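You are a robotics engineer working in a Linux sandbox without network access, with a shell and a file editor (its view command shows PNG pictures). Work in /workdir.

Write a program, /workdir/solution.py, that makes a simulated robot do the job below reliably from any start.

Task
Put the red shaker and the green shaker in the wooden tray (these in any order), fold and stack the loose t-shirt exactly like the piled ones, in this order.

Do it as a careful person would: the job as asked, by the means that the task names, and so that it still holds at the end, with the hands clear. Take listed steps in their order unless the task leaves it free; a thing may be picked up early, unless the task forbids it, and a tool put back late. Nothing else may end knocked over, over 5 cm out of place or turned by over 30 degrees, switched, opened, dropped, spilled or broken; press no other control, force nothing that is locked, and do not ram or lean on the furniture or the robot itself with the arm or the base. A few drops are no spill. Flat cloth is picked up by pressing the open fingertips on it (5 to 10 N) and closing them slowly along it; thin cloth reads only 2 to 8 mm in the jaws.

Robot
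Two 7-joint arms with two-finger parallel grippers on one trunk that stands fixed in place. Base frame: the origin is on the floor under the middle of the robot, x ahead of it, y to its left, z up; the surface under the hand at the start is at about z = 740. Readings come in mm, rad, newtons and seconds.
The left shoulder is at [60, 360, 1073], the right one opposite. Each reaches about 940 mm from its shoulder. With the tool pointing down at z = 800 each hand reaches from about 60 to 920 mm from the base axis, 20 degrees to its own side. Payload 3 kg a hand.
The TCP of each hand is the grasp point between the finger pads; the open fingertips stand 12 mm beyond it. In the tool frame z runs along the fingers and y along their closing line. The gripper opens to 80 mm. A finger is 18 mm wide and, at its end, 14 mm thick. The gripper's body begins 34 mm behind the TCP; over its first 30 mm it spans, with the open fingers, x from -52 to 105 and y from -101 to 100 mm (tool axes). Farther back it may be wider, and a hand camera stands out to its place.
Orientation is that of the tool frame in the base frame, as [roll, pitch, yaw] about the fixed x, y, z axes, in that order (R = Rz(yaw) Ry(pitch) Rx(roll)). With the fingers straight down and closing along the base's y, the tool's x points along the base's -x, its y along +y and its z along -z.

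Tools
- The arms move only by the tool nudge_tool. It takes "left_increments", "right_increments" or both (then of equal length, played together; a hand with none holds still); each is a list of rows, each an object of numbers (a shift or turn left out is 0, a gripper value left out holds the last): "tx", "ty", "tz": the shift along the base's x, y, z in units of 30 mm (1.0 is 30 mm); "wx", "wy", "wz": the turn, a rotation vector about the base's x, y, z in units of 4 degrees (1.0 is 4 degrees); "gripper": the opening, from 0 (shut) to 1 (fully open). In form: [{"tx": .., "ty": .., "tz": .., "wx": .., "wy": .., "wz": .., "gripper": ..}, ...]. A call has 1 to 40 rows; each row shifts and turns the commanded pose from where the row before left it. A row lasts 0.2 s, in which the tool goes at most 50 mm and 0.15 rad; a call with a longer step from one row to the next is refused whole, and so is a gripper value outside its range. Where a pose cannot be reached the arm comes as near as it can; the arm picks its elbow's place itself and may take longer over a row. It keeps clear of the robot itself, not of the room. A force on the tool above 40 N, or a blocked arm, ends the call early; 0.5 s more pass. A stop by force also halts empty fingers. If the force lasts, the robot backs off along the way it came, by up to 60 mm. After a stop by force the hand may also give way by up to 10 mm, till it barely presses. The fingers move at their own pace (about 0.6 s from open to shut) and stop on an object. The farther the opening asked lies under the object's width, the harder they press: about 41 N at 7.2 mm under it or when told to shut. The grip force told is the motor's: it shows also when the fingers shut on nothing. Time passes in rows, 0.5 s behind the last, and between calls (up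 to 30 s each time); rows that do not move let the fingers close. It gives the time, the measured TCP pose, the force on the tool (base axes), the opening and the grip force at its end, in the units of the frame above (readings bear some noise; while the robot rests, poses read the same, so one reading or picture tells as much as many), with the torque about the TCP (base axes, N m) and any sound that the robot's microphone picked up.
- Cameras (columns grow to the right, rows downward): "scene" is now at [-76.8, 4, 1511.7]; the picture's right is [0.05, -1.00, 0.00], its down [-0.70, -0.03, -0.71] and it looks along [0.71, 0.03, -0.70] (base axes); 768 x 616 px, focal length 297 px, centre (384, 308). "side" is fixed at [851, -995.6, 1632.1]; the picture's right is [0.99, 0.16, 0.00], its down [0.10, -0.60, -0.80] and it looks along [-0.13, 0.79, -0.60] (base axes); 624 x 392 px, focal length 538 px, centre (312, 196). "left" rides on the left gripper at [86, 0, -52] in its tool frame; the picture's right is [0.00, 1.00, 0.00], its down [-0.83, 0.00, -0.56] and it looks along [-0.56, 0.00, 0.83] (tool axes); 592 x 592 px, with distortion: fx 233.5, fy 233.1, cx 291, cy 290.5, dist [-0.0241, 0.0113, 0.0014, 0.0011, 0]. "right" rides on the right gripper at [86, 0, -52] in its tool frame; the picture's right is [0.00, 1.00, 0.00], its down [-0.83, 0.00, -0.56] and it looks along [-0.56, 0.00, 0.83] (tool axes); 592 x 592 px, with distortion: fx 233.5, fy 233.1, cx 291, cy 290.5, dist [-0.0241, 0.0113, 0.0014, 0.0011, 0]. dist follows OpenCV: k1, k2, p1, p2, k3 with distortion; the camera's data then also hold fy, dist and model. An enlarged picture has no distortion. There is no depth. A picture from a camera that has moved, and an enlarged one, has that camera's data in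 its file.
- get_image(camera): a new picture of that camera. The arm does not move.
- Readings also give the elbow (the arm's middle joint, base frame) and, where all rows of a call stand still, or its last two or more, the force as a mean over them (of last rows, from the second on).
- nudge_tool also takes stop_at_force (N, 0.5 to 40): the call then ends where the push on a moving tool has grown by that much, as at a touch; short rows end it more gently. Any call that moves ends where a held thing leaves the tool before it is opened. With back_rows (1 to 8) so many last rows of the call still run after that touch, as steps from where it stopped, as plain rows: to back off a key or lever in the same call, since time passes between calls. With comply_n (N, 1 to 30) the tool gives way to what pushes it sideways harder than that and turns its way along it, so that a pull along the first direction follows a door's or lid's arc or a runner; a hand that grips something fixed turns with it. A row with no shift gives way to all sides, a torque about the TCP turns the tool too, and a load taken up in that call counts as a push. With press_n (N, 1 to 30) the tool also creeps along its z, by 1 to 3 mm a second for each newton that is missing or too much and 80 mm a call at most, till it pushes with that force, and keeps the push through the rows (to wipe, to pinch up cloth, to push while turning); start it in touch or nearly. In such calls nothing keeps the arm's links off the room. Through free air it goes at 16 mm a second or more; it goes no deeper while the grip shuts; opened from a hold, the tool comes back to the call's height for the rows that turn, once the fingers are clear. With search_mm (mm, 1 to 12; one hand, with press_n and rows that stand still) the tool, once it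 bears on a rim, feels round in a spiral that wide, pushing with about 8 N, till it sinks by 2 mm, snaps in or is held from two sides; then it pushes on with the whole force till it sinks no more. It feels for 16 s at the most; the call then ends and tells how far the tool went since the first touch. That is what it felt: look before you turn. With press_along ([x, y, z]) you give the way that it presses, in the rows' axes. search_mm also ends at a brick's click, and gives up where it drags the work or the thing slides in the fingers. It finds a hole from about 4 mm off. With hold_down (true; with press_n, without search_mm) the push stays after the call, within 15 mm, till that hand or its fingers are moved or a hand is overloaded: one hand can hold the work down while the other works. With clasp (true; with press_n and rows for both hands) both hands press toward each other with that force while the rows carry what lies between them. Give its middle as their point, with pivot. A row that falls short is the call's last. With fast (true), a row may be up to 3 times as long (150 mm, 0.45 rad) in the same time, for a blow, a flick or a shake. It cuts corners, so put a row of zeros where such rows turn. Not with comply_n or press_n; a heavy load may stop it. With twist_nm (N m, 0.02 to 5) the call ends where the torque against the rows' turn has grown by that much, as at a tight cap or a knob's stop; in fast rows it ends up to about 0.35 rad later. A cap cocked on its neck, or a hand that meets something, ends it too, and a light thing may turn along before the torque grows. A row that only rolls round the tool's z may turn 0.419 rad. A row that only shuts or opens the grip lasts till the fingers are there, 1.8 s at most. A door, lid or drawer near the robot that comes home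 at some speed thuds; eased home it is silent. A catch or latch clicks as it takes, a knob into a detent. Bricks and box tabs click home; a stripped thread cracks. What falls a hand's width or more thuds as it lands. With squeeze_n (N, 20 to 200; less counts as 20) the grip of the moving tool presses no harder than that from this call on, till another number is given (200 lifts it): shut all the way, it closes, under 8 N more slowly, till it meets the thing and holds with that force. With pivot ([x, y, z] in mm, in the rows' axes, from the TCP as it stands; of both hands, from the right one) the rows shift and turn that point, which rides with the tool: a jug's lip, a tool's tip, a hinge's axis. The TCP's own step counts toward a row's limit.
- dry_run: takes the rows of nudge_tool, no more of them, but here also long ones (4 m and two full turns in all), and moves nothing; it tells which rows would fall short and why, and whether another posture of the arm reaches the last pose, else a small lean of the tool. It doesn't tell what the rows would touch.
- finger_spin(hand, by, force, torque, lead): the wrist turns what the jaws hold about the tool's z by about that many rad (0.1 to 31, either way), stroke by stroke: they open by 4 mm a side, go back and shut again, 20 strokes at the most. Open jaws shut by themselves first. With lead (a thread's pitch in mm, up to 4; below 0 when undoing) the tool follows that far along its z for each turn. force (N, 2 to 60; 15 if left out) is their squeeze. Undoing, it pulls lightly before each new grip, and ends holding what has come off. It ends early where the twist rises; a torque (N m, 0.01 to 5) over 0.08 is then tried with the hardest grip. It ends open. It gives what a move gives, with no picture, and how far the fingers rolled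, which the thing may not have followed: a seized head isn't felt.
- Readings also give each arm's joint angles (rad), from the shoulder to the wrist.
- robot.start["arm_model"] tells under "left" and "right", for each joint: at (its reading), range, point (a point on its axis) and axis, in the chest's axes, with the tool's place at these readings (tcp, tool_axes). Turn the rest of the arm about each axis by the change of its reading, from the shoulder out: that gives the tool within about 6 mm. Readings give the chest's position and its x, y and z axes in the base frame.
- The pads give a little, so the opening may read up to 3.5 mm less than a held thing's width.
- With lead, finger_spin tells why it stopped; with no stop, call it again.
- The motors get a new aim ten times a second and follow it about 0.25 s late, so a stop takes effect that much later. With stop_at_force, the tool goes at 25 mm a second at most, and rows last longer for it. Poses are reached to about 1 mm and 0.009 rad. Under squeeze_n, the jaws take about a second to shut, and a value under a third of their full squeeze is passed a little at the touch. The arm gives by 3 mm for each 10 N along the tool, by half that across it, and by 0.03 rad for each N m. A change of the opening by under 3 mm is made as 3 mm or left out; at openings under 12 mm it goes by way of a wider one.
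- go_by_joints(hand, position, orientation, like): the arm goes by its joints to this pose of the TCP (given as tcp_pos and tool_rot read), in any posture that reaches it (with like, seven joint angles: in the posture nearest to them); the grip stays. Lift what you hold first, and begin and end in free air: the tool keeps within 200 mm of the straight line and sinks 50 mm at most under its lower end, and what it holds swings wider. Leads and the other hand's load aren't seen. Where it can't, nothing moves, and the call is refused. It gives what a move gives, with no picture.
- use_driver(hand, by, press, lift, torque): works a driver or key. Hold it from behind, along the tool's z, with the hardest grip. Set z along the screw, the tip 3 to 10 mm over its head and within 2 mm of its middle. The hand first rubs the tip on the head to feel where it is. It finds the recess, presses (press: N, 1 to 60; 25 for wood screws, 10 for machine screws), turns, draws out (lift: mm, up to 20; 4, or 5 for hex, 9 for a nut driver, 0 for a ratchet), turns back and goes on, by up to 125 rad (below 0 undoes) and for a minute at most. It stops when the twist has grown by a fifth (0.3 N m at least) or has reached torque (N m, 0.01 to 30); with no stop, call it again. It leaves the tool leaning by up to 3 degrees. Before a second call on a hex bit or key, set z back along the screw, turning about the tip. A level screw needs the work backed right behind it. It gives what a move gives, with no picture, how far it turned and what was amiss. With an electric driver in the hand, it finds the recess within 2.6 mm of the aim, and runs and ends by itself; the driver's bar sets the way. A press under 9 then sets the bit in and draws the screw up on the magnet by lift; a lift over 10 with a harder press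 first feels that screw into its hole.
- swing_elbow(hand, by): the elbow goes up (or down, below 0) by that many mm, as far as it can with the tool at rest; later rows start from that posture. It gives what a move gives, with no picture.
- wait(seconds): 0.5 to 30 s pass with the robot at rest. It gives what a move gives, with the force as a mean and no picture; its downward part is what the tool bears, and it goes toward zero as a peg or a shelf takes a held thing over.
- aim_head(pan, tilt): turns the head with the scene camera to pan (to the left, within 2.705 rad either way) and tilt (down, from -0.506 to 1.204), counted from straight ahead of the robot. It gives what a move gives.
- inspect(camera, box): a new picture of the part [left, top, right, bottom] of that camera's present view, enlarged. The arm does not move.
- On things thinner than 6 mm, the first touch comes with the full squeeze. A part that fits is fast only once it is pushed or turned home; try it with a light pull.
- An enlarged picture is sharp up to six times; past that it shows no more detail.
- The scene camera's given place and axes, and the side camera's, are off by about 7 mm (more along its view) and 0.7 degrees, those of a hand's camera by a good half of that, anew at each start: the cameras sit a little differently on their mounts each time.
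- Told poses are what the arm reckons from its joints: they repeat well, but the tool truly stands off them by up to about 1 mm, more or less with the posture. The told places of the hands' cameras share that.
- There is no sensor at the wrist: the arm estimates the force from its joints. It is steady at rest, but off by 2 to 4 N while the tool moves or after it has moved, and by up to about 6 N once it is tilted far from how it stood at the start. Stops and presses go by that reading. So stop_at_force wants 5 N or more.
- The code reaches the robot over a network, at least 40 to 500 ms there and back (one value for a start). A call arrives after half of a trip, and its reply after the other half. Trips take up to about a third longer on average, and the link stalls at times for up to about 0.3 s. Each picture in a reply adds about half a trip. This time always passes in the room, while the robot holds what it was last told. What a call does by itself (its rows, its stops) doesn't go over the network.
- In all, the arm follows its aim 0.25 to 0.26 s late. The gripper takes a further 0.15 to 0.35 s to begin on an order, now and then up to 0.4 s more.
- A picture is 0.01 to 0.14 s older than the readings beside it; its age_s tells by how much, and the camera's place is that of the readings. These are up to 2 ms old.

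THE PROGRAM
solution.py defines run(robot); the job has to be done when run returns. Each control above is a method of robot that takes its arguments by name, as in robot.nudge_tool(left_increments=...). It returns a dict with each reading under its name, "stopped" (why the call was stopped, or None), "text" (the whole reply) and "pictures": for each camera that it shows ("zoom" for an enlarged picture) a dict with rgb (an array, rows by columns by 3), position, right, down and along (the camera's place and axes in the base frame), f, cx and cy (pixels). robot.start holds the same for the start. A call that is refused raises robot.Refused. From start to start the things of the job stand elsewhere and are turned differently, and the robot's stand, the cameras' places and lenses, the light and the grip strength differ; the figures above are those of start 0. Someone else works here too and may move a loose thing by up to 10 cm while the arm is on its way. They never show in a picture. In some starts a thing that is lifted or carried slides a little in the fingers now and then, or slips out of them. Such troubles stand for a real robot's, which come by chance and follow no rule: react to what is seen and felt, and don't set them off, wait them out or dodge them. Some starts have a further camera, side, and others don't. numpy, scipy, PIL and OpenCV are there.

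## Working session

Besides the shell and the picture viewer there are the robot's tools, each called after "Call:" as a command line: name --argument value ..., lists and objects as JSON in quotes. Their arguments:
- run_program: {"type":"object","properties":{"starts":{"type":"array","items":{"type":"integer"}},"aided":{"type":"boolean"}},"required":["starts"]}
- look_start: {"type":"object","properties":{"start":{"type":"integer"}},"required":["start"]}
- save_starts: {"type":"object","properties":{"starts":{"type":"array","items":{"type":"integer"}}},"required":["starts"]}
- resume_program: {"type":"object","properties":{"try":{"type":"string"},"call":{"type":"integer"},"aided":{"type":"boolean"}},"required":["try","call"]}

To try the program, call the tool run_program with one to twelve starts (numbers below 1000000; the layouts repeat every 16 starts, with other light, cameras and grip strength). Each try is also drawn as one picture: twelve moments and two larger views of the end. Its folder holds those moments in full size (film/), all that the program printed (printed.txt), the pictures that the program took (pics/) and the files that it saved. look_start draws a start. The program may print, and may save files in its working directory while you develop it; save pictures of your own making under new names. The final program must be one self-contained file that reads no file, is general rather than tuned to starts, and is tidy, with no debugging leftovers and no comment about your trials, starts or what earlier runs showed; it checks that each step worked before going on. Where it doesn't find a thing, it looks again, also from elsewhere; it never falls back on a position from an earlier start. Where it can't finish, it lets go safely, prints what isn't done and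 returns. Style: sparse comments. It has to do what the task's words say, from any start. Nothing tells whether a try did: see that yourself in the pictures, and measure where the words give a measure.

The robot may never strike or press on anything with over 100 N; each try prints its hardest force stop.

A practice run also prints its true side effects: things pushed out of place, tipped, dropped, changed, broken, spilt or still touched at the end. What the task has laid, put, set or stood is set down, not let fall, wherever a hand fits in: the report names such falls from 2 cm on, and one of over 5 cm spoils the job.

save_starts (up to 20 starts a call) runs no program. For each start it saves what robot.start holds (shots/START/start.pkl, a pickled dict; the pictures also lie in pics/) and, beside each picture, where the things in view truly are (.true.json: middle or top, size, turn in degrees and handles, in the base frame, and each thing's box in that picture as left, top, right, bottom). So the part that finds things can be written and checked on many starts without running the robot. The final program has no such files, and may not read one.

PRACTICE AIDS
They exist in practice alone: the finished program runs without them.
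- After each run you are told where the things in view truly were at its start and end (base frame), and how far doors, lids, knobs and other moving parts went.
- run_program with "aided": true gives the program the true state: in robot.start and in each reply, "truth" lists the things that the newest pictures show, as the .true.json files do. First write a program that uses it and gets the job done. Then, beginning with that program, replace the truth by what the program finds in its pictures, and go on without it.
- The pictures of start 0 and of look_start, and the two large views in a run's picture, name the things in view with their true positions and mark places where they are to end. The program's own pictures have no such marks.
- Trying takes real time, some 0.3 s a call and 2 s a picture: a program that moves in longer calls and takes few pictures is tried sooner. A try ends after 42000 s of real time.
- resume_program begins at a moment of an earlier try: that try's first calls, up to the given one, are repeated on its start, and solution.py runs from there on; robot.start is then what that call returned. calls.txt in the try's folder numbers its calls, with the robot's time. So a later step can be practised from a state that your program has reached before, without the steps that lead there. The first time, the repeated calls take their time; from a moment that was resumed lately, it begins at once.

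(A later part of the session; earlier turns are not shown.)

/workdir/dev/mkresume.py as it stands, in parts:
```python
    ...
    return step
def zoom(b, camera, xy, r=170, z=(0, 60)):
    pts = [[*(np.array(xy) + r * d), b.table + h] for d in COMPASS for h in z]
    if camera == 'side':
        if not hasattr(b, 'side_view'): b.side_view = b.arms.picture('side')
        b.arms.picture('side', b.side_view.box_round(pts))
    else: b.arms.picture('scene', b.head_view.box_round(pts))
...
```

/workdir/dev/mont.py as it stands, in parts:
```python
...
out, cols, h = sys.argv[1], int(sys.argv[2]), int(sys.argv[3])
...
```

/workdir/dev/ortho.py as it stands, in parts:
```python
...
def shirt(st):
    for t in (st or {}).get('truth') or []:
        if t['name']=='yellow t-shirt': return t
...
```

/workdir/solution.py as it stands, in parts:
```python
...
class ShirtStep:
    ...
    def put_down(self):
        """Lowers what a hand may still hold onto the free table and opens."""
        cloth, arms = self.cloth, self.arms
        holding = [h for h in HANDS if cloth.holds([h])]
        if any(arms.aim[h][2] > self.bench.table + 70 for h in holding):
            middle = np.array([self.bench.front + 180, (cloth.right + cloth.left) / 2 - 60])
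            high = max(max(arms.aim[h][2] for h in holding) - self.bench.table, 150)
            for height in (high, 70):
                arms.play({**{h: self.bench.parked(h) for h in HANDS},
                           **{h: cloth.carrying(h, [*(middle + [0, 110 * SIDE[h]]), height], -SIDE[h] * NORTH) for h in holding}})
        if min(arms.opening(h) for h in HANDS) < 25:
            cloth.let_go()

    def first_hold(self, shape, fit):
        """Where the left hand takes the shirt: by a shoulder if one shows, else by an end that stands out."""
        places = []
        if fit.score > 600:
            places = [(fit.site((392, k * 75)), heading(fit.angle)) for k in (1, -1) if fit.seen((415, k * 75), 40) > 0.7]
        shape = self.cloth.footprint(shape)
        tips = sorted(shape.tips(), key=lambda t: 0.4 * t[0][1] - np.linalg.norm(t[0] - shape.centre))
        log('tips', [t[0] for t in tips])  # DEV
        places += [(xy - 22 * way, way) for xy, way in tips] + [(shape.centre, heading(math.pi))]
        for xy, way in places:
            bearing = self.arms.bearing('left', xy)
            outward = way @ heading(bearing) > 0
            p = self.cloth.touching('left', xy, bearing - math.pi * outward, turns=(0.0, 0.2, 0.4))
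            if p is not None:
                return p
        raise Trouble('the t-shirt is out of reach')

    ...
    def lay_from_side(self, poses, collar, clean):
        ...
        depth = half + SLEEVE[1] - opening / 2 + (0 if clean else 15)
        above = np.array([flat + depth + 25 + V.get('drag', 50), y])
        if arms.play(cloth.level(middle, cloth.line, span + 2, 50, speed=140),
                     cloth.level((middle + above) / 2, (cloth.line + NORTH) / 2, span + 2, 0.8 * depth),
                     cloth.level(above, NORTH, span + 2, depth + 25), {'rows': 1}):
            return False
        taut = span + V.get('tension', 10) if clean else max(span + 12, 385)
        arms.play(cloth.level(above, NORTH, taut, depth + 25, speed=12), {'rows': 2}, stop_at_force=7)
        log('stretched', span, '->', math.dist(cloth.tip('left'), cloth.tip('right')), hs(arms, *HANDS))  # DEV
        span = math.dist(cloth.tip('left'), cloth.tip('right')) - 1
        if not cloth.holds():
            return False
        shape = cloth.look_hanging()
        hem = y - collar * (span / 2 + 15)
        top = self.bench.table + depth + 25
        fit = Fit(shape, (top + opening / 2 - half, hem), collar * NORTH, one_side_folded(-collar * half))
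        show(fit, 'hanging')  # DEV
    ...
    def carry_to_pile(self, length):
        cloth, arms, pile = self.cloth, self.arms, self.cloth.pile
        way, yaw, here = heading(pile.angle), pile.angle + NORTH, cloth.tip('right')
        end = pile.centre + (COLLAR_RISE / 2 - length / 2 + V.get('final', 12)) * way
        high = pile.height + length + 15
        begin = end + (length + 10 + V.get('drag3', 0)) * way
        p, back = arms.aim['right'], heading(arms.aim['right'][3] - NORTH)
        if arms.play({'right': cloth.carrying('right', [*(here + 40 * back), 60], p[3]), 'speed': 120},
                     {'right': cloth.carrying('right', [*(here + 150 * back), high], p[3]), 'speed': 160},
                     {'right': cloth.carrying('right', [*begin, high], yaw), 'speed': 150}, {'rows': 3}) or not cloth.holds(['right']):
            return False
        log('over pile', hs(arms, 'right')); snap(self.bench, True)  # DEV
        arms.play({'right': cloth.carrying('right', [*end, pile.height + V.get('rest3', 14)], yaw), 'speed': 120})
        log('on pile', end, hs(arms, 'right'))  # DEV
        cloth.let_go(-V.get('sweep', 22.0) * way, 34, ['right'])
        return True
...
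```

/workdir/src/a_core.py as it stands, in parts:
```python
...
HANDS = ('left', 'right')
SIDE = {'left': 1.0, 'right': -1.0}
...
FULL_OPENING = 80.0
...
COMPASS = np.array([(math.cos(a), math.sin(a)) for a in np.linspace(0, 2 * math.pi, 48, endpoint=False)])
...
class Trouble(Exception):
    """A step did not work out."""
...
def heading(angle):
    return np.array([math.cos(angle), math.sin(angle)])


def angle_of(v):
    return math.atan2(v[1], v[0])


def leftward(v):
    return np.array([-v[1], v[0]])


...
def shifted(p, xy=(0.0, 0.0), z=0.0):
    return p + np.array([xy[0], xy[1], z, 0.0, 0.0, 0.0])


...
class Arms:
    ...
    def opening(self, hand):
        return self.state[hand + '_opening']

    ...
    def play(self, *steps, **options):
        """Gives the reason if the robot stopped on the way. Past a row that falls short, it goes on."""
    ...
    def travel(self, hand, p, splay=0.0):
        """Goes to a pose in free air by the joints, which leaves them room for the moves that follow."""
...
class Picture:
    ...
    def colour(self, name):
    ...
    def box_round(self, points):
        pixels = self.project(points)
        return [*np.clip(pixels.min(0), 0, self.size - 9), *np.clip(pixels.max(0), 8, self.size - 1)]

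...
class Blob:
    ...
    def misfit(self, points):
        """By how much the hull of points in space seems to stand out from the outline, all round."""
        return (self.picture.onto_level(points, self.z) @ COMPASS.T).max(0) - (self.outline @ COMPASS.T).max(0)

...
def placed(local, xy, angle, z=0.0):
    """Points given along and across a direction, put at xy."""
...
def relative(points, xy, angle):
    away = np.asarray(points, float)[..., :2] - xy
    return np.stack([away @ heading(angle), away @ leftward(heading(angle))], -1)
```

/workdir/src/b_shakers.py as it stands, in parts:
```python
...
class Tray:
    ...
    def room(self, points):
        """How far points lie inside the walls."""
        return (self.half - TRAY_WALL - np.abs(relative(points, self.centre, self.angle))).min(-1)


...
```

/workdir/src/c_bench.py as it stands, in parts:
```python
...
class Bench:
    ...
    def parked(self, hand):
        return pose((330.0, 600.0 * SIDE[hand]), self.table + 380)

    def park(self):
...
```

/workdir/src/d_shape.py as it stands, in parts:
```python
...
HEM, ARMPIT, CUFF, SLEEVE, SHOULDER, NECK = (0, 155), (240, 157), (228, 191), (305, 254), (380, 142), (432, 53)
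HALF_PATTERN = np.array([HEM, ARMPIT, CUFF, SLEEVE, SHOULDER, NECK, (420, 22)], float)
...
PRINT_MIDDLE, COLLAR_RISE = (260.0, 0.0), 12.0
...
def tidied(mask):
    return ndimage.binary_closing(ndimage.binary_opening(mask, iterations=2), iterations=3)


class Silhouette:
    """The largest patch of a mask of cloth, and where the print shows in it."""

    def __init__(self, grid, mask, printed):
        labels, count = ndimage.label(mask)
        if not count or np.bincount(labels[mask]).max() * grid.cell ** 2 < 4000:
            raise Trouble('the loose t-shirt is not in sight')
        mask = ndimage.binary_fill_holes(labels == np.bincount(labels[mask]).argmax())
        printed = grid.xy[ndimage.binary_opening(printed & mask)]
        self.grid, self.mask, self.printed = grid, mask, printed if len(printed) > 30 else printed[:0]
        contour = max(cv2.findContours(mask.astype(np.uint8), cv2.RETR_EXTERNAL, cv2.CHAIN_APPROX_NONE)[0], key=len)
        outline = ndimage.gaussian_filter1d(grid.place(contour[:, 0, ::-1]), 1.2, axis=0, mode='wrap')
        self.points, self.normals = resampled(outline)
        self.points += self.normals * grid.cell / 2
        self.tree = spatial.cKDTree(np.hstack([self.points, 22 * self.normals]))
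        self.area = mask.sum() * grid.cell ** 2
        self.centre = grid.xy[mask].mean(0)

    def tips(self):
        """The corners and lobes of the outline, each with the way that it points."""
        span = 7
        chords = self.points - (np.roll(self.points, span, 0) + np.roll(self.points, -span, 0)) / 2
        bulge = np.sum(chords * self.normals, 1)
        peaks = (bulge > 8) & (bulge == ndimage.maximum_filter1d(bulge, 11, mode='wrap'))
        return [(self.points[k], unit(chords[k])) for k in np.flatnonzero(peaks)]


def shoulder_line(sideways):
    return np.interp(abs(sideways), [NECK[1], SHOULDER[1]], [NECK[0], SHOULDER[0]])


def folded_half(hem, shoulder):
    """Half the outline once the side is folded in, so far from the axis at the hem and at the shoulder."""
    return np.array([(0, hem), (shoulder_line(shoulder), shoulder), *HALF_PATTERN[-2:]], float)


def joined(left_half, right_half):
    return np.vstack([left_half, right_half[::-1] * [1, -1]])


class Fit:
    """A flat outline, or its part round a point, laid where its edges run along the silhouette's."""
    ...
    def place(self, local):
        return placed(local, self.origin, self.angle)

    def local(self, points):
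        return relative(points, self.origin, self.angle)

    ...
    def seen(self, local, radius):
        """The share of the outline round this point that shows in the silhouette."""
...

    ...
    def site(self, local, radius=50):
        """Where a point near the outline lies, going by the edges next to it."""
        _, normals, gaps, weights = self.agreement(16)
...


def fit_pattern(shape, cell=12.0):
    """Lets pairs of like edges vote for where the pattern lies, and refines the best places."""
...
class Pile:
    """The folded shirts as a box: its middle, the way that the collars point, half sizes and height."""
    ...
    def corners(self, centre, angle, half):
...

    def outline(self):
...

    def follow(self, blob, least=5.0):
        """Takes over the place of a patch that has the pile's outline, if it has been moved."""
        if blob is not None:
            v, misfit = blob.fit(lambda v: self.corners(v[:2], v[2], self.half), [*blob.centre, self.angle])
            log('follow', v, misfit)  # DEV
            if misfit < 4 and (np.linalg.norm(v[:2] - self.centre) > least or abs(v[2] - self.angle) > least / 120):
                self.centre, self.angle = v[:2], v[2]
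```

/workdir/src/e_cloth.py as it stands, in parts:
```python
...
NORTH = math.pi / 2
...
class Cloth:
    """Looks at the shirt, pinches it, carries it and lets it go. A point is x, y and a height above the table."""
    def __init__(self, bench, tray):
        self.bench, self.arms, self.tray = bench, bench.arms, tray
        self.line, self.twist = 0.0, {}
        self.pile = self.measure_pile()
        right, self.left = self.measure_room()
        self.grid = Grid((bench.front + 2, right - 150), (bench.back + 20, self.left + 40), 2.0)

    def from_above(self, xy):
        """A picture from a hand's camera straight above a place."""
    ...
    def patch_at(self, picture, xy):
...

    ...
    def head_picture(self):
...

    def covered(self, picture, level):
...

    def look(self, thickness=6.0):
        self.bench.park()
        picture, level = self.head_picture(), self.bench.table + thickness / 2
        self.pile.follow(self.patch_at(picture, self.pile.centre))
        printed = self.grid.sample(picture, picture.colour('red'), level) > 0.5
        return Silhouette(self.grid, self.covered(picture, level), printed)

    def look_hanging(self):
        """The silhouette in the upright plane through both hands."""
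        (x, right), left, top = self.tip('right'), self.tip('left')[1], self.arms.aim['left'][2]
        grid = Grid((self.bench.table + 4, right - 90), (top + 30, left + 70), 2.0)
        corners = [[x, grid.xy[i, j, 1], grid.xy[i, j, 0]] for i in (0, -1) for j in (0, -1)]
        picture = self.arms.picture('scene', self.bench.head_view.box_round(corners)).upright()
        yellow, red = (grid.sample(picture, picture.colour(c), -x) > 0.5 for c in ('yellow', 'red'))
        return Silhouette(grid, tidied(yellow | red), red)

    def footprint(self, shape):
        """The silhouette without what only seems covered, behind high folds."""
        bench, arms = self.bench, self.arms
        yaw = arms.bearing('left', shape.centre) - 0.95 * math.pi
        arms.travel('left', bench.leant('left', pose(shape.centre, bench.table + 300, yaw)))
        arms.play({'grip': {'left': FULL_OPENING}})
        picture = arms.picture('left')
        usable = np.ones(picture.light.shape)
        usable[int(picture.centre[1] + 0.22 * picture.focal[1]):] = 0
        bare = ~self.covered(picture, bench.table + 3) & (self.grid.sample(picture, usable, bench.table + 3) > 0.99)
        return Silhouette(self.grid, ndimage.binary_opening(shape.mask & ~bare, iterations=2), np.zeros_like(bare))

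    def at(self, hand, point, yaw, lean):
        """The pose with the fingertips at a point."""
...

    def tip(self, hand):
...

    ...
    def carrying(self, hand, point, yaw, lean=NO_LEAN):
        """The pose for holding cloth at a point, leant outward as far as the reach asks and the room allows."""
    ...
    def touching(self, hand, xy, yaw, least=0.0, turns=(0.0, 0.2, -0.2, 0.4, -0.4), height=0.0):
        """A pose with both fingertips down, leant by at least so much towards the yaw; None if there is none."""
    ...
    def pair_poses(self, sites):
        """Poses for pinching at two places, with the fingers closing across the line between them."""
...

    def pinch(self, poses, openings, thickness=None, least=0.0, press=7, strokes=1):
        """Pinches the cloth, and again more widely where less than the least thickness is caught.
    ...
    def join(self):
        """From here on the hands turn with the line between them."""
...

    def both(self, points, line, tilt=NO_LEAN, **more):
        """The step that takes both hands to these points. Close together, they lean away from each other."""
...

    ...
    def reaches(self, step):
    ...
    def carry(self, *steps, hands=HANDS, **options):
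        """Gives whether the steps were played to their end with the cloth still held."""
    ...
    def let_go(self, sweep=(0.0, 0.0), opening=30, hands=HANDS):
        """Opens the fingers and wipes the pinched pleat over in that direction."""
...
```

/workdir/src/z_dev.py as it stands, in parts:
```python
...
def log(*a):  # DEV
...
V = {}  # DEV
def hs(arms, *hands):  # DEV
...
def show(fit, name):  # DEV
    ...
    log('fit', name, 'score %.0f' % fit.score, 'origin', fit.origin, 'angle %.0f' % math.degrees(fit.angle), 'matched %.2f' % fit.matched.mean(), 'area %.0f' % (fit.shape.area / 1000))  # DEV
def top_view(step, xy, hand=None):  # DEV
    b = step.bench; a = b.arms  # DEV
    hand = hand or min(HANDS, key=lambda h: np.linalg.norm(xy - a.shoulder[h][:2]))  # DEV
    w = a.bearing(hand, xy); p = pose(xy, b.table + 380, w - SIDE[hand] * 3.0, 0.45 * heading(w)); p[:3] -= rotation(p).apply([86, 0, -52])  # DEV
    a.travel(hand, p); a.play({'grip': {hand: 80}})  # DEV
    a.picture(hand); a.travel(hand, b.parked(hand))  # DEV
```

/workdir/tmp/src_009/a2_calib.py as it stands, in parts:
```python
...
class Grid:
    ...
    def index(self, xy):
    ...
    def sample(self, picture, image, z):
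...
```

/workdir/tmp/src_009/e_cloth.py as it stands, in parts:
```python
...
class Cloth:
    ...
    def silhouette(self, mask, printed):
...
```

View /workdir/tmp/m.png

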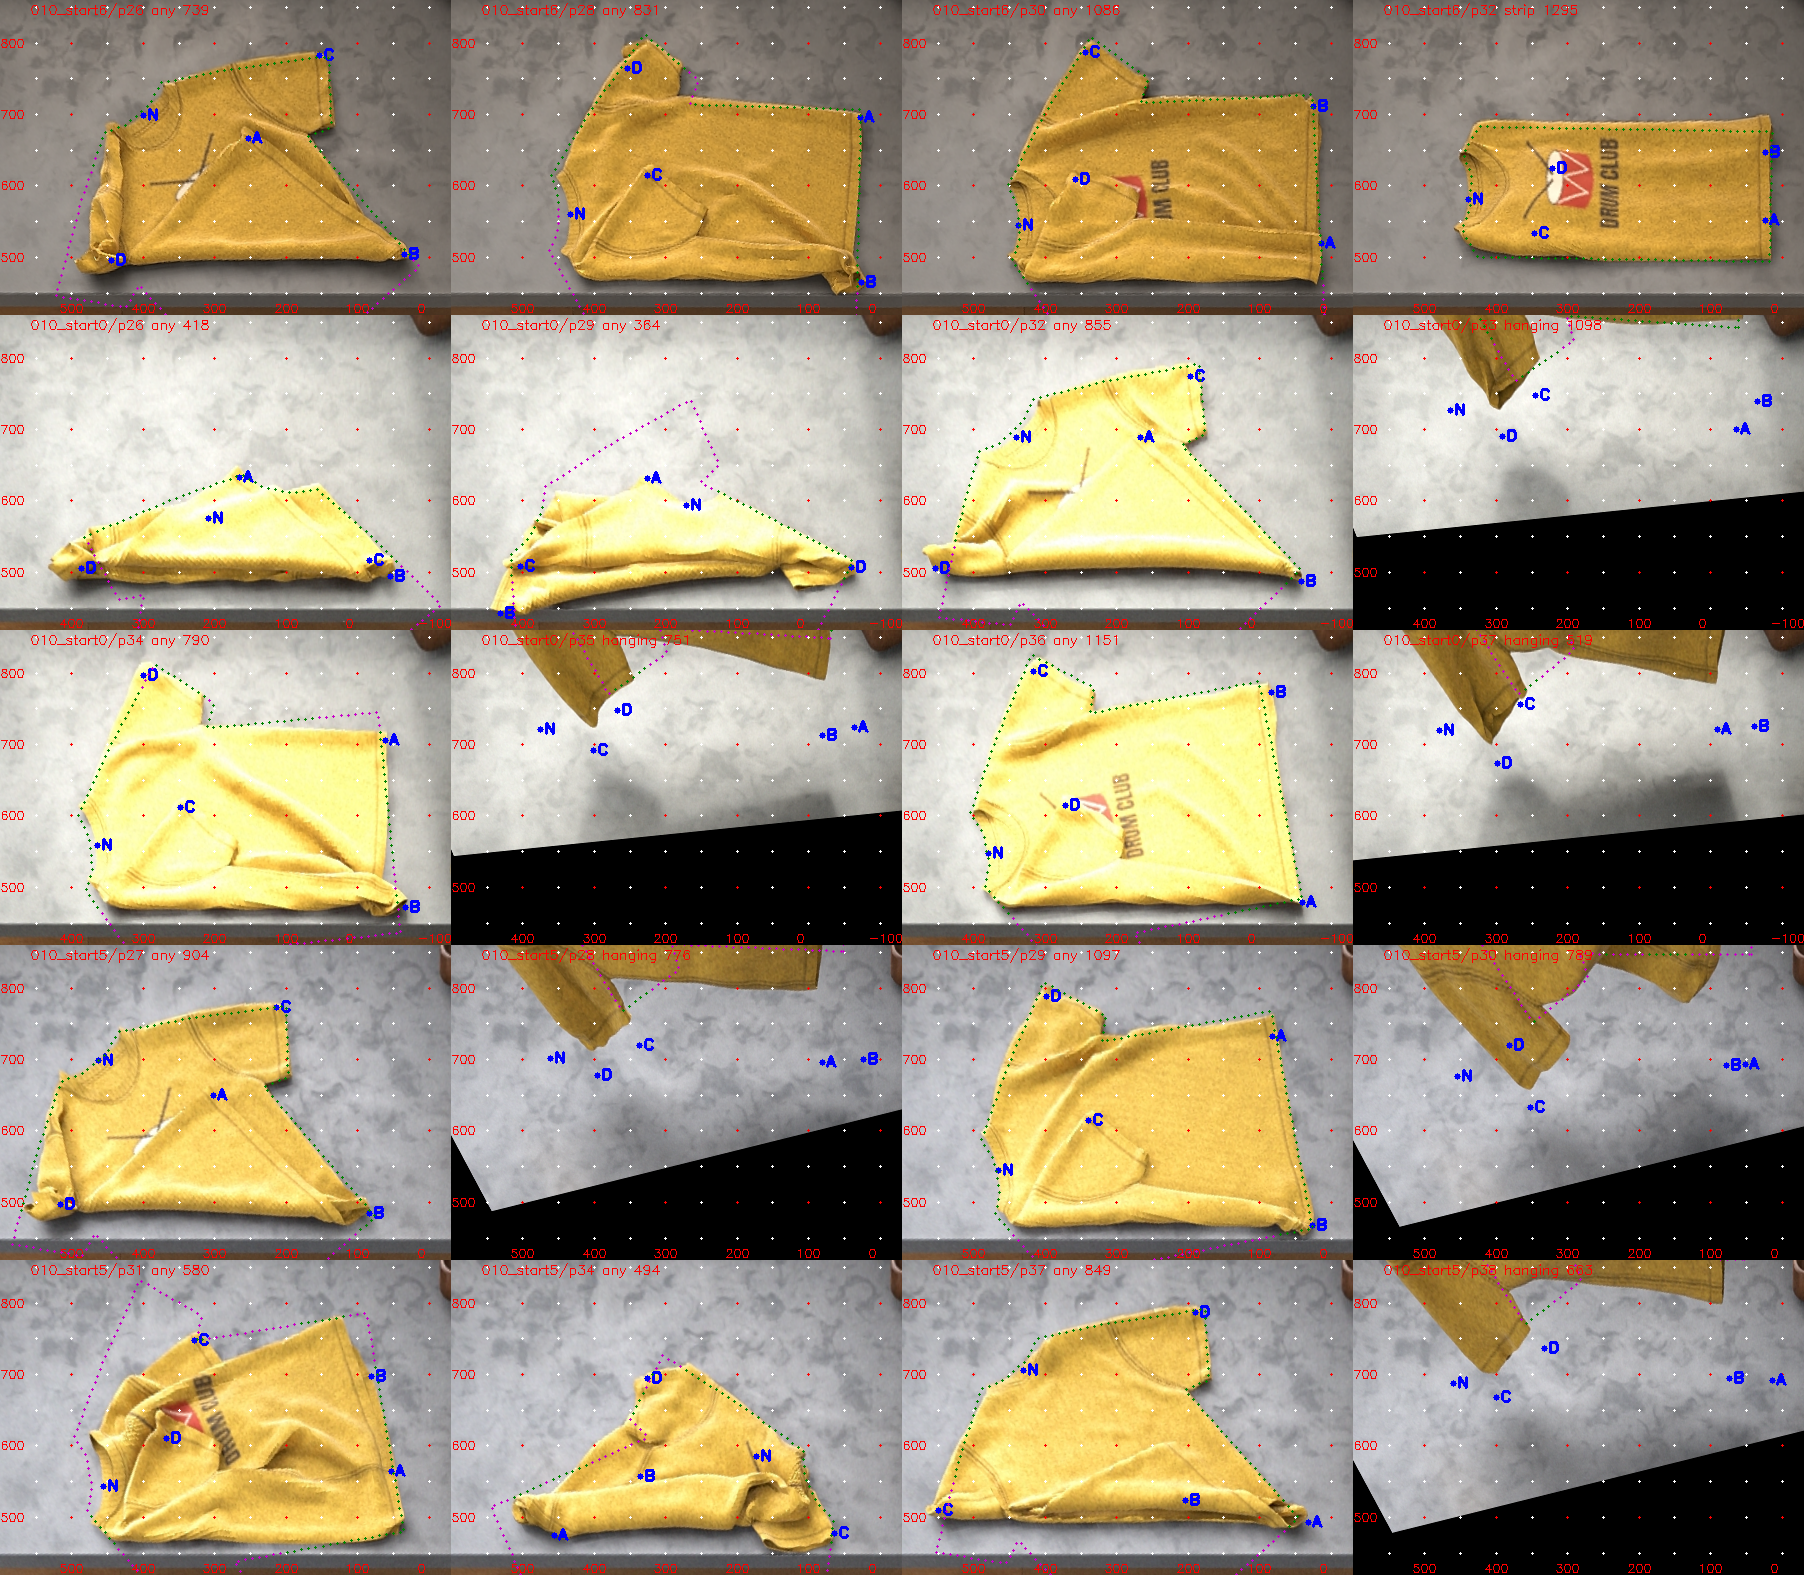

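```bash
cd /workdir && cat > src/f_shirt.py <<'EOF'


# ---------------------------------------------------------------- the shirt

HANG = 520.0
HOLD_SPAN = 383.0
SMALL_BITE = 26.0


class ShirtStep:
    """Spreads the shirt, lays it face up on both its sides with the collar to the right, and folds it onto the pile.
    Along the shirt, the left hand holds the hem and the right hand the shoulder."""

    def __init__(self, bench, tray):
        self.bench, self.arms, self.cloth = bench, bench.arms, Cloth(bench, tray)
        self.pile = self.cloth.pile
        self.length = 2 * self.pile.half[0] + COLLAR_RISE + V.get('longer', 15)
        # The shoulders unroll a little on the way to the pile, so they are folded in further.
        self.widths = {'left': 2 * self.pile.half[1] + V.get('hem', 2), 'right': 2 * self.pile.half[1] - V.get('shoulder', 18)}
        self.expected, self.pushed = None, 0.0
        log('pile', self.pile.centre, self.pile.angle, self.pile.half, self.pile.height, 'room', self.right(), self.cloth.left, 'mark', self.pile.mark)  # DEV

    def right(self):
        return self.pile.outline()[:, 1].max()

    def run(self):
        holds = 0
        for _ in range(V.get('rounds', 28)):
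            shape = self.find()
            fit = fit_pattern(shape)
            show(fit, 'any')  # DEV
            as_left = self.expected is not None and math.dist(fit.origin, self.expected) < 90
            hold = holds < 5 and fit.score > (480 if as_left else 600) and self.side_hold(fit)
            self.expected, holds = None, holds + 1 if hold else 0
            if not hold:
                self.spread(shape, fit)
            elif self.lay_from_side(*hold) and self.stack():
                return
            self.put_down()
        raise Trouble('the t-shirt could not be folded neatly')

    def find(self):
        cloth = self.cloth
        for _ in range(3):
            shape = cloth.look() or cloth.look(above=self.free_middle())
            if shape:
                return shape
            self.take_off_pile()
            self.put_down()
        raise Trouble('the loose t-shirt was not found')

    def free_middle(self):
        return np.array([max(self.bench.front + 180, 520), (self.right() + self.cloth.left) / 2 - 40])

    def put_down(self):
        """Lowers what a hand may still hold onto the free table and opens."""
        cloth, arms = self.cloth, self.arms
        holding = [h for h in HANDS if cloth.holds([h])]
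        high = max((arms.aim[h][2] - self.bench.table for h in holding), default=0)
        if high > 55:
            rest = {h: self.bench.parked(h) for h in HANDS if h not in holding}
            arms.play({h: shifted(arms.aim[h], z=max(0.0, 280 - high)) for h in HANDS})
            for height in (max(high, 280), 45):
                arms.play({**rest, **{h: cloth.carrying(h, [*(self.free_middle() + [0, 150 * SIDE[h] * (not rest)]), height],
                                                        -SIDE[h] * NORTH) for h in holding}})
        shut = [h for h in HANDS if arms.opening(h) < 25]
        if shut:
            cloth.let_go(hands=shut)

    def first_hold(self, shape, fit):
        """Where the left hand takes the shirt: by a shoulder if one shows, else by an end that stands out."""
        places = []
        if fit.score > 600:
            places = [(fit.site((392, k * 75)), heading(fit.angle)) for k in (1, -1) if fit.seen((415, k * 75), 40) > 0.7]
        shape = self.cloth.footprint(shape) or shape
        tips = sorted(shape.tips(), key=lambda t: 0.4 * t[0][1] - np.linalg.norm(t[0] - shape.centre))
        log('tips', [t[0].round() for t in tips], 'shoulders', len(places))  # DEV
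        places += [(xy - 22 * way, way) for xy, way in tips] + [(shape.centre, heading(math.pi))]
        for xy, way in places:
            bearing = self.arms.bearing('left', xy)
            outward = way @ heading(bearing) > 0
            p = self.cloth.touching('left', xy, bearing - math.pi * outward, turns=(0.0, 0.2, 0.4))
            if p is not None:
                return p
        raise Trouble('the t-shirt is out of reach')

    def spread(self, shape, fit):
        """Hangs the shirt from one hand and trails it across the table, then lifts it by both ends and lays it out."""
        cloth, arms, bench = self.cloth, self.arms, self.bench
        if not cloth.pinch({'left': self.first_hold(shape, fit)}, {'left': 50}):
            return
        x, y = max(bench.front + 170, 500), max(self.right() + 45, -330)
        if not cloth.carry({'left': shifted(arms.aim['left'], z=50), 'speed': 130},
                           {'left': cloth.carrying('left', [x, y + HANG + 10, HANG], -NORTH)}, {'rows': 2},
                           {'left': cloth.carrying('left', [x, y, 20], -NORTH), 'speed': 200}, hands=['left']):
            return
        cloth.let_go(opening=40, hands=['left'])
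        trail = cloth.look(12)
        tips = sorted(trail.tips() if trail else [], key=lambda t: math.dist(t[0], (x, y)))
        log('ends', [t[0].round() for t in tips])  # DEV
        options = (cloth.pair_poses({'right': a - 20 * u, 'left': b - 14 * v})
                   for a, u in tips[:2] for b, v in tips[:-3:-1] if math.dist(a, b) > 280)
        poses = next(filter(None, options), None)
        if not poses or not cloth.pinch(poses, {'right': 46, 'left': 40}, 6):
            return
        cloth.join()
        span, end = cloth.span(), np.array([max(bench.front + 330, 715), y + 25])
        while cloth.tray.room(end) > -75:
            end[1] += 10
        end[1] += min(span + 40, 510) / 2
        begin = end - [345, 0]
        if not cloth.carry(cloth.level(cloth.middle(), cloth.line, span - 5, 60, speed=150),
                           cloth.level(begin, NORTH, span - 5, 370)):
            return
        arms.play(cloth.level(begin, NORTH, min(span + 50, 510), 370), stop_at_force=5)
        log('taut', span, '->', cloth.span(), hs(arms, *HANDS))  # DEV
        span = 0.96 * cloth.span()
        if cloth.carry(cloth.level(begin, NORTH, span, 310), {'rows': 1}, cloth.level(end, NORTH, span, 18, speed=200)):
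            cloth.let_go((10.0, 0.0), 40)

    def side_hold(self, fit):
        """Poses on one side's fold line at the shoulder and at the hem, or at the hem's corner if that is not flat."""
        options = []
        for k in (1, -1):
            inner, outer = k * self.widths['right'] / 2, k * self.widths['left'] / 2
            hem = Fit(fit.shape, fit.origin, fit.angle, part=(0, k * HEM[1]))
            sites = {'right': fit.site((shoulder_line(inner) - 18, inner)), 'left': hem.place((15, outer))}
            flat = (hem.seen((0, k * 105), 45) > 0.75 and hem.seen((60, k * 155), 60) > 0.6
                    and abs(hem.angle - fit.angle) < 0.3 and abs(math.dist(*sites.values()) - HOLD_SPAN + 5) < 35)
            log('side', k, np.array([fit.seen((405, k * 95), 45), hem.seen((0, k * 105), 45), hem.seen((60, k * 155), 60), hem.angle - fit.angle, math.dist(*sites.values())]), flat)  # DEV
            if not flat:
                corner = fit.place((0, k * HEM[1]))
                tips = [xy - 18 * way for xy, way in fit.shape.tips() if math.dist(xy, corner) < 100]
                sites['left'] = min(tips, key=lambda xy: math.dist(xy, corner), default=None)
            poses = fit.seen((405, k * 95), 45) > 0.65 and sites['left'] is not None and self.cloth.pair_poses(sites)
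            if poses:
                options.append((poses, flat, k == 1))
        return max(options, key=lambda option: option[1:], default=None)

    def lay_from_side(self, poses, flat, far):
        """Lifts the shirt on a fold line. If it hangs well, with the print in front and that side behind,
        folds it on the other side too and gives True; else lays it out for the next hold."""
        cloth, arms, bench = self.cloth, self.arms, self.bench
        bites = cloth.pinch(poses, {'right': SMALL_BITE, 'left': V.get('hem_bite', 44) if flat else 30}, 4, least=1.75)
        if not bites:
            return False
        cloth.join()
        middle, span = cloth.middle(), cloth.span() + 2
        y = max(self.right() + max(55, self.push_needed() + 25), -290) + 232
        edge = max(bench.front + 45, 470)
        height = self.widths['right'] / 2 + SLEEVE[1] + (17 if flat else 32)
        above = np.array([edge + height - self.widths['right'] + V.get('drag', 37), y])
        if not cloth.carry(cloth.level(middle, cloth.line, span, 50, speed=140),
                           cloth.level((middle + above) / 2, (cloth.line + NORTH) / 2, span, 0.75 * height),
                           cloth.level(above, NORTH, span, height), {'rows': 1}):
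            return False
        taut = max(span - 2, HOLD_SPAN) + V.get('tension', 12)
        arms.play(cloth.level(above, NORTH, taut, height, speed=15), {'rows': 2}, stop_at_force=7)
        log('stretched', span - 2, '->', cloth.span(), bites, hs(arms, *HANDS))  # DEV
        span = cloth.span() - 1
        if not cloth.holds():
            return False
        if not (flat and far): self.hangs_well(height)  # DEV
        if flat and far and self.hangs_well(height):
            return self.fold_sides(edge, y, span, bites)
        end = np.array([max(bench.front + 33, 400), y])
        begins = (cloth.level(end + [ahead, 0], NORTH, span, height)
                  for ahead in np.arange(min(height + 30, bench.back - 40 - end[0]), 0, -10))
        begin = next(filter(cloth.reaches, begins), {})
        if cloth.carry(begin, {'rows': 2}, cloth.level(end, NORTH, span, 9, speed=200)):
            cloth.let_go((-22.0, 0.0))
            self.expected = end + [self.widths['left'] / 2 - 15, span / 2 + 15]
        return False

    def hangs_well(self, height):
        shape = self.cloth.look_hanging()
        if not shape:
            return False
        hem, shoulder = (self.widths[h] / 2 for h in HANDS)
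        origin = (self.bench.table + height + 15 - hem, self.cloth.tip('left')[1] + 15)
        fit = Fit(shape, origin, -NORTH, joined(folded_half(hem, shoulder), HALF_PATTERN))
        show(fit, 'hanging')  # DEV
        log('hanging print', len(shape.printed), fit.local(shape.printed.mean(0)) if len(shape.printed) else '', 'holds', fit.local([[self.bench.table + height, self.cloth.tip(h)[1]] for h in HANDS]).round().tolist(), 'beyond %.0f' % fit.beyond.max(), 'low edge', np.array([fit.edge(1, -1, a, a + 50) for a in (10, 90, 170)]))  # DEV
        return len(shape.printed) > 0 and fit.score > V.get('gate', 1100)

    def fold_sides(self, edge, y, span, bites):
        """Lays the hanging side down towards the robot, then the rest back over it, so that it folds at x = edge."""
        ways = {}
        for hand in HANDS:
            w = self.widths[hand] - (bites[hand] - SMALL_BITE) / 2
            way = ((-0.594 * w - 8, 0.655 * w), (-33, w - 35), (5, w - 35), (0.55 * w, 0.45 * w + 5), (w - 5, 12))
            ways[hand] = [(edge + x, y + SIDE[hand] * span / 2, z) for x, z in way]
        if not self.cloth.carry(*[self.cloth.both(dict(zip(ways, points)), NORTH, speed=150) for points in zip(*ways.values())]):
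            return False
        self.cloth.let_go((22.0, 0.0))
        return True

    def find_strip(self):
        """The shirt with both sides folded in, if it is straight and has the print in its middle."""
        shape = self.cloth.look(16)
        if not shape or not len(shape.printed):
            return None
        half = folded_half(self.widths['left'] / 2 + 3, self.widths['right'] / 2)
        fit = max((Fit(shape, shape.centre - 205 * heading(angle), angle, joined(half, half))
                   for angle in -NORTH + np.linspace(-0.3, 0.3, 7)), key=lambda f: f.score)
        show(fit, 'strip')  # DEV
        log('widths', [(a, np.round(fit.edge(1, -1, a, a + 50)), np.round(fit.edge(1, 1, a, a + 50))) for a in range(10, 350, 55)], 'ends', fit.edge(0, -1, -60, 60), fit.edge(0, 1, -60, 60), 'print', fit.local(shape.printed.mean(0)), 'beyond %.0f' % fit.beyond.max())  # DEV
        centred = abs(fit.local(shape.printed.mean(0))[1] - self.pile.mark[1]) < V.get('centred', 25)
        return fit if centred and fit.score > V.get('strip', 950) and fit.beyond.max() < V.get('beyond', 28) else None

    def over_pile(self, drag, span=135.0, bite=54.0, shift=0.0, higher=0.0):
        """The steps at the beginning and at the end of the lay onto the pile."""
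        pile, way, hang = self.pile, heading(self.pile.angle), self.length - bite / 2
        end = pile.centre + shift * leftward(way) - (pile.half[0] + V.get('back', 11.5) - bite / 2) * way
        return (self.cloth.level(end + (hang + drag) * way, pile.angle + NORTH, span, pile.height + hang + 5 + higher, speed=150),
                self.cloth.level(end, pile.angle + NORTH, span, pile.height + V.get('rest', 27), tilt=0.35 * way, speed=130))

    def push_needed(self):
        """How far the pile has to go to the left for both hands to reach over it."""
        for shift in range(0, 250, 10):
            if all(map(self.cloth.reaches, self.over_pile(30, shift=shift))):
                return shift + 10 if shift else 0
        raise Trouble('the pile is out of reach')

    def push_pile(self, shift, lean):
        """Pushes the lowest shirt sideways with the open fingers, and the pile with it."""
        cloth, arms, pile = self.cloth, self.arms, self.pile
        way = np.sign(shift) * leftward(heading(pile.angle))
        touch = pile.centre - (pile.half[1] + 14) * way
        before, after = (cloth.at('right', [*(touch + go * way), 9], angle_of(-way), lean * way) for go in (-16, abs(shift)))
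        self.bench.park()
        arms.travel('right', shifted(before, z=150))
        stop = arms.play({'right': shifted(before, z=75), 'grip': {'right': FULL_OPENING}}) or arms.play({'right': before}, stop_at_force=8)
        if not stop:
            stop = arms.play({'right': after}, stop_at_force=15)
        log('pushed', shift, stop, arms.aim['right'] - after, hs(arms, 'right'))  # DEV
        back = shifted(arms.aim['right'], -16 * way)
        arms.play({'right': back, 'speed': 60}, {'right': shifted(back, -30 * way, 150)})
        was = pile.centre
        pile.follow(cloth.patch_at(cloth.from_above(was + abs(shift) * way), was + abs(shift) * way), 0.0, 9.0)
        self.pushed += (pile.centre - was) @ leftward(heading(pile.angle))

    def stack(self):
        """Lifts the strip across its middle and lays it on the pile with the collar's half on top."""
        cloth, arms = self.cloth, self.arms
        fit = self.find_strip()
        if fit: top_view(self, fit.shape.centre)  # DEV
        for _ in range(3):
            if fit and self.push_needed():
                self.push_pile(self.push_needed(), 0.45)
                fit = self.find_strip()
        if not fit or self.push_needed():
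            return False
        along = NECK[0] - self.length
        edges = {h: fit.edge(1, SIDE[h], along - 30, along + 30) - SIDE[h] * V.get('inset', 27) for h in HANDS}
        poses = edges['left'] - edges['right'] > 105 and cloth.pair_poses({h: fit.place((along, e)) for h, e in edges.items()})
        bites = poses and cloth.pinch(poses, dict.fromkeys(HANDS, V.get('bite', 54)), 7, least=4.3, press=9, strokes=8)
        if not bites:
            return False
        cloth.join()
        middle, span, way = cloth.middle(), cloth.span() + 9, heading(fit.angle)
        bite = np.mean(list(bites.values()))
        drag = next((d for d in range(V.get('drag2', 50), 0, -5) if cloth.reaches(self.over_pile(d, span, bite)[0])), 0)
        begin, end = self.over_pile(drag, span, bite)
        peel = [cloth.level(middle + go * way, cloth.line, span, z, speed=speed)
                for go, z, speed in ((0, 40, 100), (50, 140, 150), (130, 205, 150))]
        start = [*(middle + 130 * way), cloth.line]
        goal = [*((begin['left'] + begin['right'])[:2] / 2), self.pile.angle + NORTH]
        turn = [cloth.level(v[:2], v[2], span, self.pile.height + self.length, speed=150) for v in np.linspace(start, goal, 5)[1:-1]]
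        log('stacking drag', drag, 'span', span, bites)  # DEV
        if not cloth.carry(*peel, *turn, begin, {'rows': 2}):
            return False
        log('over pile', hs(arms, *HANDS)); zoom(self.bench, 'side', self.pile.centre + [60, 0], 200, (0, 280))  # DEV
        if not cloth.carry(end):
            return False
        log('on pile', hs(arms, *HANDS))  # DEV
        cloth.let_go(-24 * heading(self.pile.angle), 34)
        for _ in range(3):
            if self.pushed > 30:
                self.push_pile(-self.pushed, 0.72)
        if self.is_neat():
            return True
        self.take_off_pile()
        return False

    def is_neat(self):
        """Whether the shirt lies on the pile, flat, with the print in its place and nothing standing out."""
        cloth, pile = self.cloth, self.pile
        self.bench.park()
        blobs = [cloth.patch_at(picture, pile.centre) for picture in (cloth.head_picture(), cloth.from_above(pile.centre))]
        zoom(self.bench, 'scene', pile.centre); zoom(self.bench, 'side', pile.centre)  # DEV
        try:
            stack = all(blobs) and Pile(blobs, self.bench.table)
        except Trouble:
            return False
        if not stack:
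            return False
        mark = relative(placed(stack.mark, stack.centre, stack.angle), pile.centre, pile.angle)
        beyond = -blobs[1].misfit(pile.corners(pile.centre, pile.angle, pile.half)).min()
        log('stack', relative(stack.centre, pile.centre, pile.angle), stack.angle - pile.angle, stack.half - pile.half, 'height', stack.height - pile.height, 'mark', mark, mark - pile.mark, 'beyond %.0f' % beyond, -blobs[1].misfit(pile.corners(pile.centre, pile.angle, pile.half))[::3].round())  # DEV
        return V.get('accept') or (10 < stack.height - pile.height < 45 and math.dist(mark, pile.mark) < 35 and beyond < 28)

    def take_off_pile(self):
        cloth, pile = self.cloth, self.pile
        xy = pile.centre + 40 * heading(pile.angle)
        p = cloth.touching('right', xy, pile.angle + NORTH, height=pile.height + 8)
        if p is not None and cloth.pinch({'right': p}, {'right': 50}):
            cloth.carry({'right': cloth.carrying('right', [*xy, 470], p[3]), 'speed': 150}, hands=['right'])
EOF
python3 - <<'EOF'
import re
p='/workdir/src/e_cloth.py'; s=open(p).read()
s=s.replace('''        self.line, self.twist = 0.0, {}
''','''        self.line, self.twist = NORTH, {'left': -math.pi, 'right': 0.0}
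''')
s=s.replace('''    def look(self, thickness=6.0):
        self.bench.park()
        picture, level = self.head_picture(), self.bench.table + thickness / 2
        self.pile.follow(self.patch_at(picture, self.pile.centre))
        printed = self.grid.sample(picture, picture.colour('red'), level) > 0.5
        return Silhouette(self.grid, self.covered(picture, level), printed)
''','''    def look(self, thickness=6.0, above=None):
        """The loose shirt's silhouette from the head, or from above a place; None if it does not show."""
        self.bench.park()
        picture, level = self.head_picture() if above is None else self.from_above(above), self.bench.table + thickness / 2
        self.pile.follow(self.patch_at(picture, self.pile.centre))
        printed = self.grid.sample(picture, picture.colour('red'), level) > 0.5
        return silhouette(self.grid, self.covered(picture, level), printed)
''')
s=s.replace("return Silhouette(grid, tidied(yellow | red), red)","return silhouette(grid, tidied(yellow | red), red)")
s=s.replace("return Silhouette(self.grid, ndimage.binary_opening(shape.mask","return silhouette(self.grid, ndimage.binary_opening(shape.mask")
open(p,'w').write(s)
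p='/workdir/src/d_shape.py'; s=open(p).read()
s=s.replace('''class Silhouette:
    """The largest patch of a mask of cloth, and where the print shows in it."""

    def __init__(self, grid, mask, printed):
        labels, count = ndimage.label(mask)
        if not count or np.bincount(labels[mask]).max() * grid.cell ** 2 < 4000:
            raise Trouble('the loose t-shirt is not in sight')
        mask = ndimage.binary_fill_holes(labels == np.bincount(labels[mask]).argmax())
''','''def silhouette(grid, mask, printed):
    """The largest patch of a mask of cloth; None if it is too small for a shirt."""
    labels, _ = ndimage.label(mask)
    areas = np.bincount(labels[mask], minlength=1) * grid.cell ** 2
    return Silhouette(grid, ndimage.binary_fill_holes(labels == areas.argmax()), printed) if areas.max() > 4000 else None


class Silhouette:
    """A patch of cloth, and where the print shows in it."""

    def __init__(self, grid, mask, printed):
''')
s=s.replace("def follow(self, blob, least=5.0):","def follow(self, blob, least=5.0, tolerance=4.0):").replace("if misfit < 4 and (","if misfit < tolerance and (")
open(p,'w').write(s)
EOF
cat >> src/z_dev.py <<'EOF'
def zoom(b, camera, xy, r=170, z=(0, 60)):  # DEV
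    pts = [[*(np.array(xy) + r * d), b.table + h] for d in COMPASS for h in z]  # DEV
    if camera == 'scene': return b.arms.picture('scene', b.head_view.box_round(pts))  # DEV
    if 'side' not in b.arms.robot.start['pictures']: return  # DEV
    if not hasattr(b, 'side_view'): b.side_view = b.arms.picture('side')  # DEV
    b.arms.picture('side', b.side_view.box_round(pts))  # DEV
EOF
python3 - <<'EOF'
p='/workdir/src/z_dev.py'; s=open(p).read()
i=s.index('def top_view'); j=s.index('def zoom')
s=s[:i]+'''def top_view(step, xy):  # DEV
    step.cloth.from_above(xy)  # DEV
'''+s[j:]
open(p,'w').write(s)
EOF
cat src/a2_calib.py | head -50; python3 dev/mont.py tmp/m.png 2 500 shots/4/pics/*side.png shots/4/pics/*scene.png shots/13/pics/*scene.png shots/10/pics/*scene.png 2>&1 | tail -2; ls shots/4/pics shots/13/pics
```

```text
# ---------------------------------------------------------------- camera calibration

class Grid:
    """A map of a level surface, x along its rows' index and y along its columns'."""

    def __init__(self, low, high, cell):
        self.low, self.cell = np.asarray(low, float), cell
        self.shape = tuple(np.ceil((np.asarray(high) - low) / cell).astype(int))
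        self.xy = self.place(np.stack(np.indices(self.shape), -1))

    def place(self, index):
        return self.low + np.asarray(index) * self.cell

    def index(self, xy):
        return (np.asarray(xy)[..., :2] - self.low) / self.cell

    def points(self, z):
        return np.dstack([self.xy, np.full(self.shape, z)])

    def sample(self, picture, image, z):
        pixels = picture.project(self.points(z)).astype(np.float32)
        return cv2.remap(image.astype(np.float32), pixels[..., 0], pixels[..., 1], cv2.INTER_LINEAR)

    def at(self, image, xy, outside=0.0):
        index = np.moveaxis(self.index(xy), -1, 0)
        return ndimage.map_coordinates(image, index, np.float32, order=1, cval=outside)

    def fill(self, polygon):
        corners = np.round(self.index(polygon)[:, ::-1] * 16).astype(np.int32)
        return cv2.fillPoly(np.zeros(self.shape, np.uint8), [corners], 1, shift=4) > 0


def texture_map(picture, grid, z, on_hand):
    """The picture's fine texture seen from above, and where it can be trusted."""
    usable = np.ones(picture.light.shape, np.float32)
    if on_hand:
        usable[int(picture.centre[1] + 0.22 * picture.focal[1]):] = 0
    away = grid.points(z) - picture.origin
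    steep = -away[..., 2] > 0.5 * np.linalg.norm(away, axis=-1)
    valid = (grid.sample(picture, usable, z) > 0.99) & steep & (away @ picture.axes[2] > 50)
    light = grid.sample(picture, picture.light, z)
    fine = cv2.GaussianBlur(light, (0, 0), 0.8) - cv2.GaussianBlur(light, (0, 0), 4)
    return fine, cv2.erode(valid.astype(np.uint8), np.ones((31, 31), np.uint8), borderValue=0)


def matches(grid, first, second, half=12, search=22):
    """Places of the same small patches in two texture maps."""
    (a, valid_a), (b, valid_b) = first, second
    both = valid_a & valid_b
shots/13/pics:
000_left.json
000_left.png
000_left.true.json
000_right.json
000_right.png
000_right.true.json
000_scene.json
000_scene.png
000_scene.true.json
000_side.json
000_side.png
000_side.true.json

shots/4/pics:
000_left.json
000_left.png
000_left.true.json
000_right.json
000_right.png
000_right.true.json
000_scene.json
000_scene.png
000_scene.true.json
000_side.json
000_side.png
000_side.true.json
```

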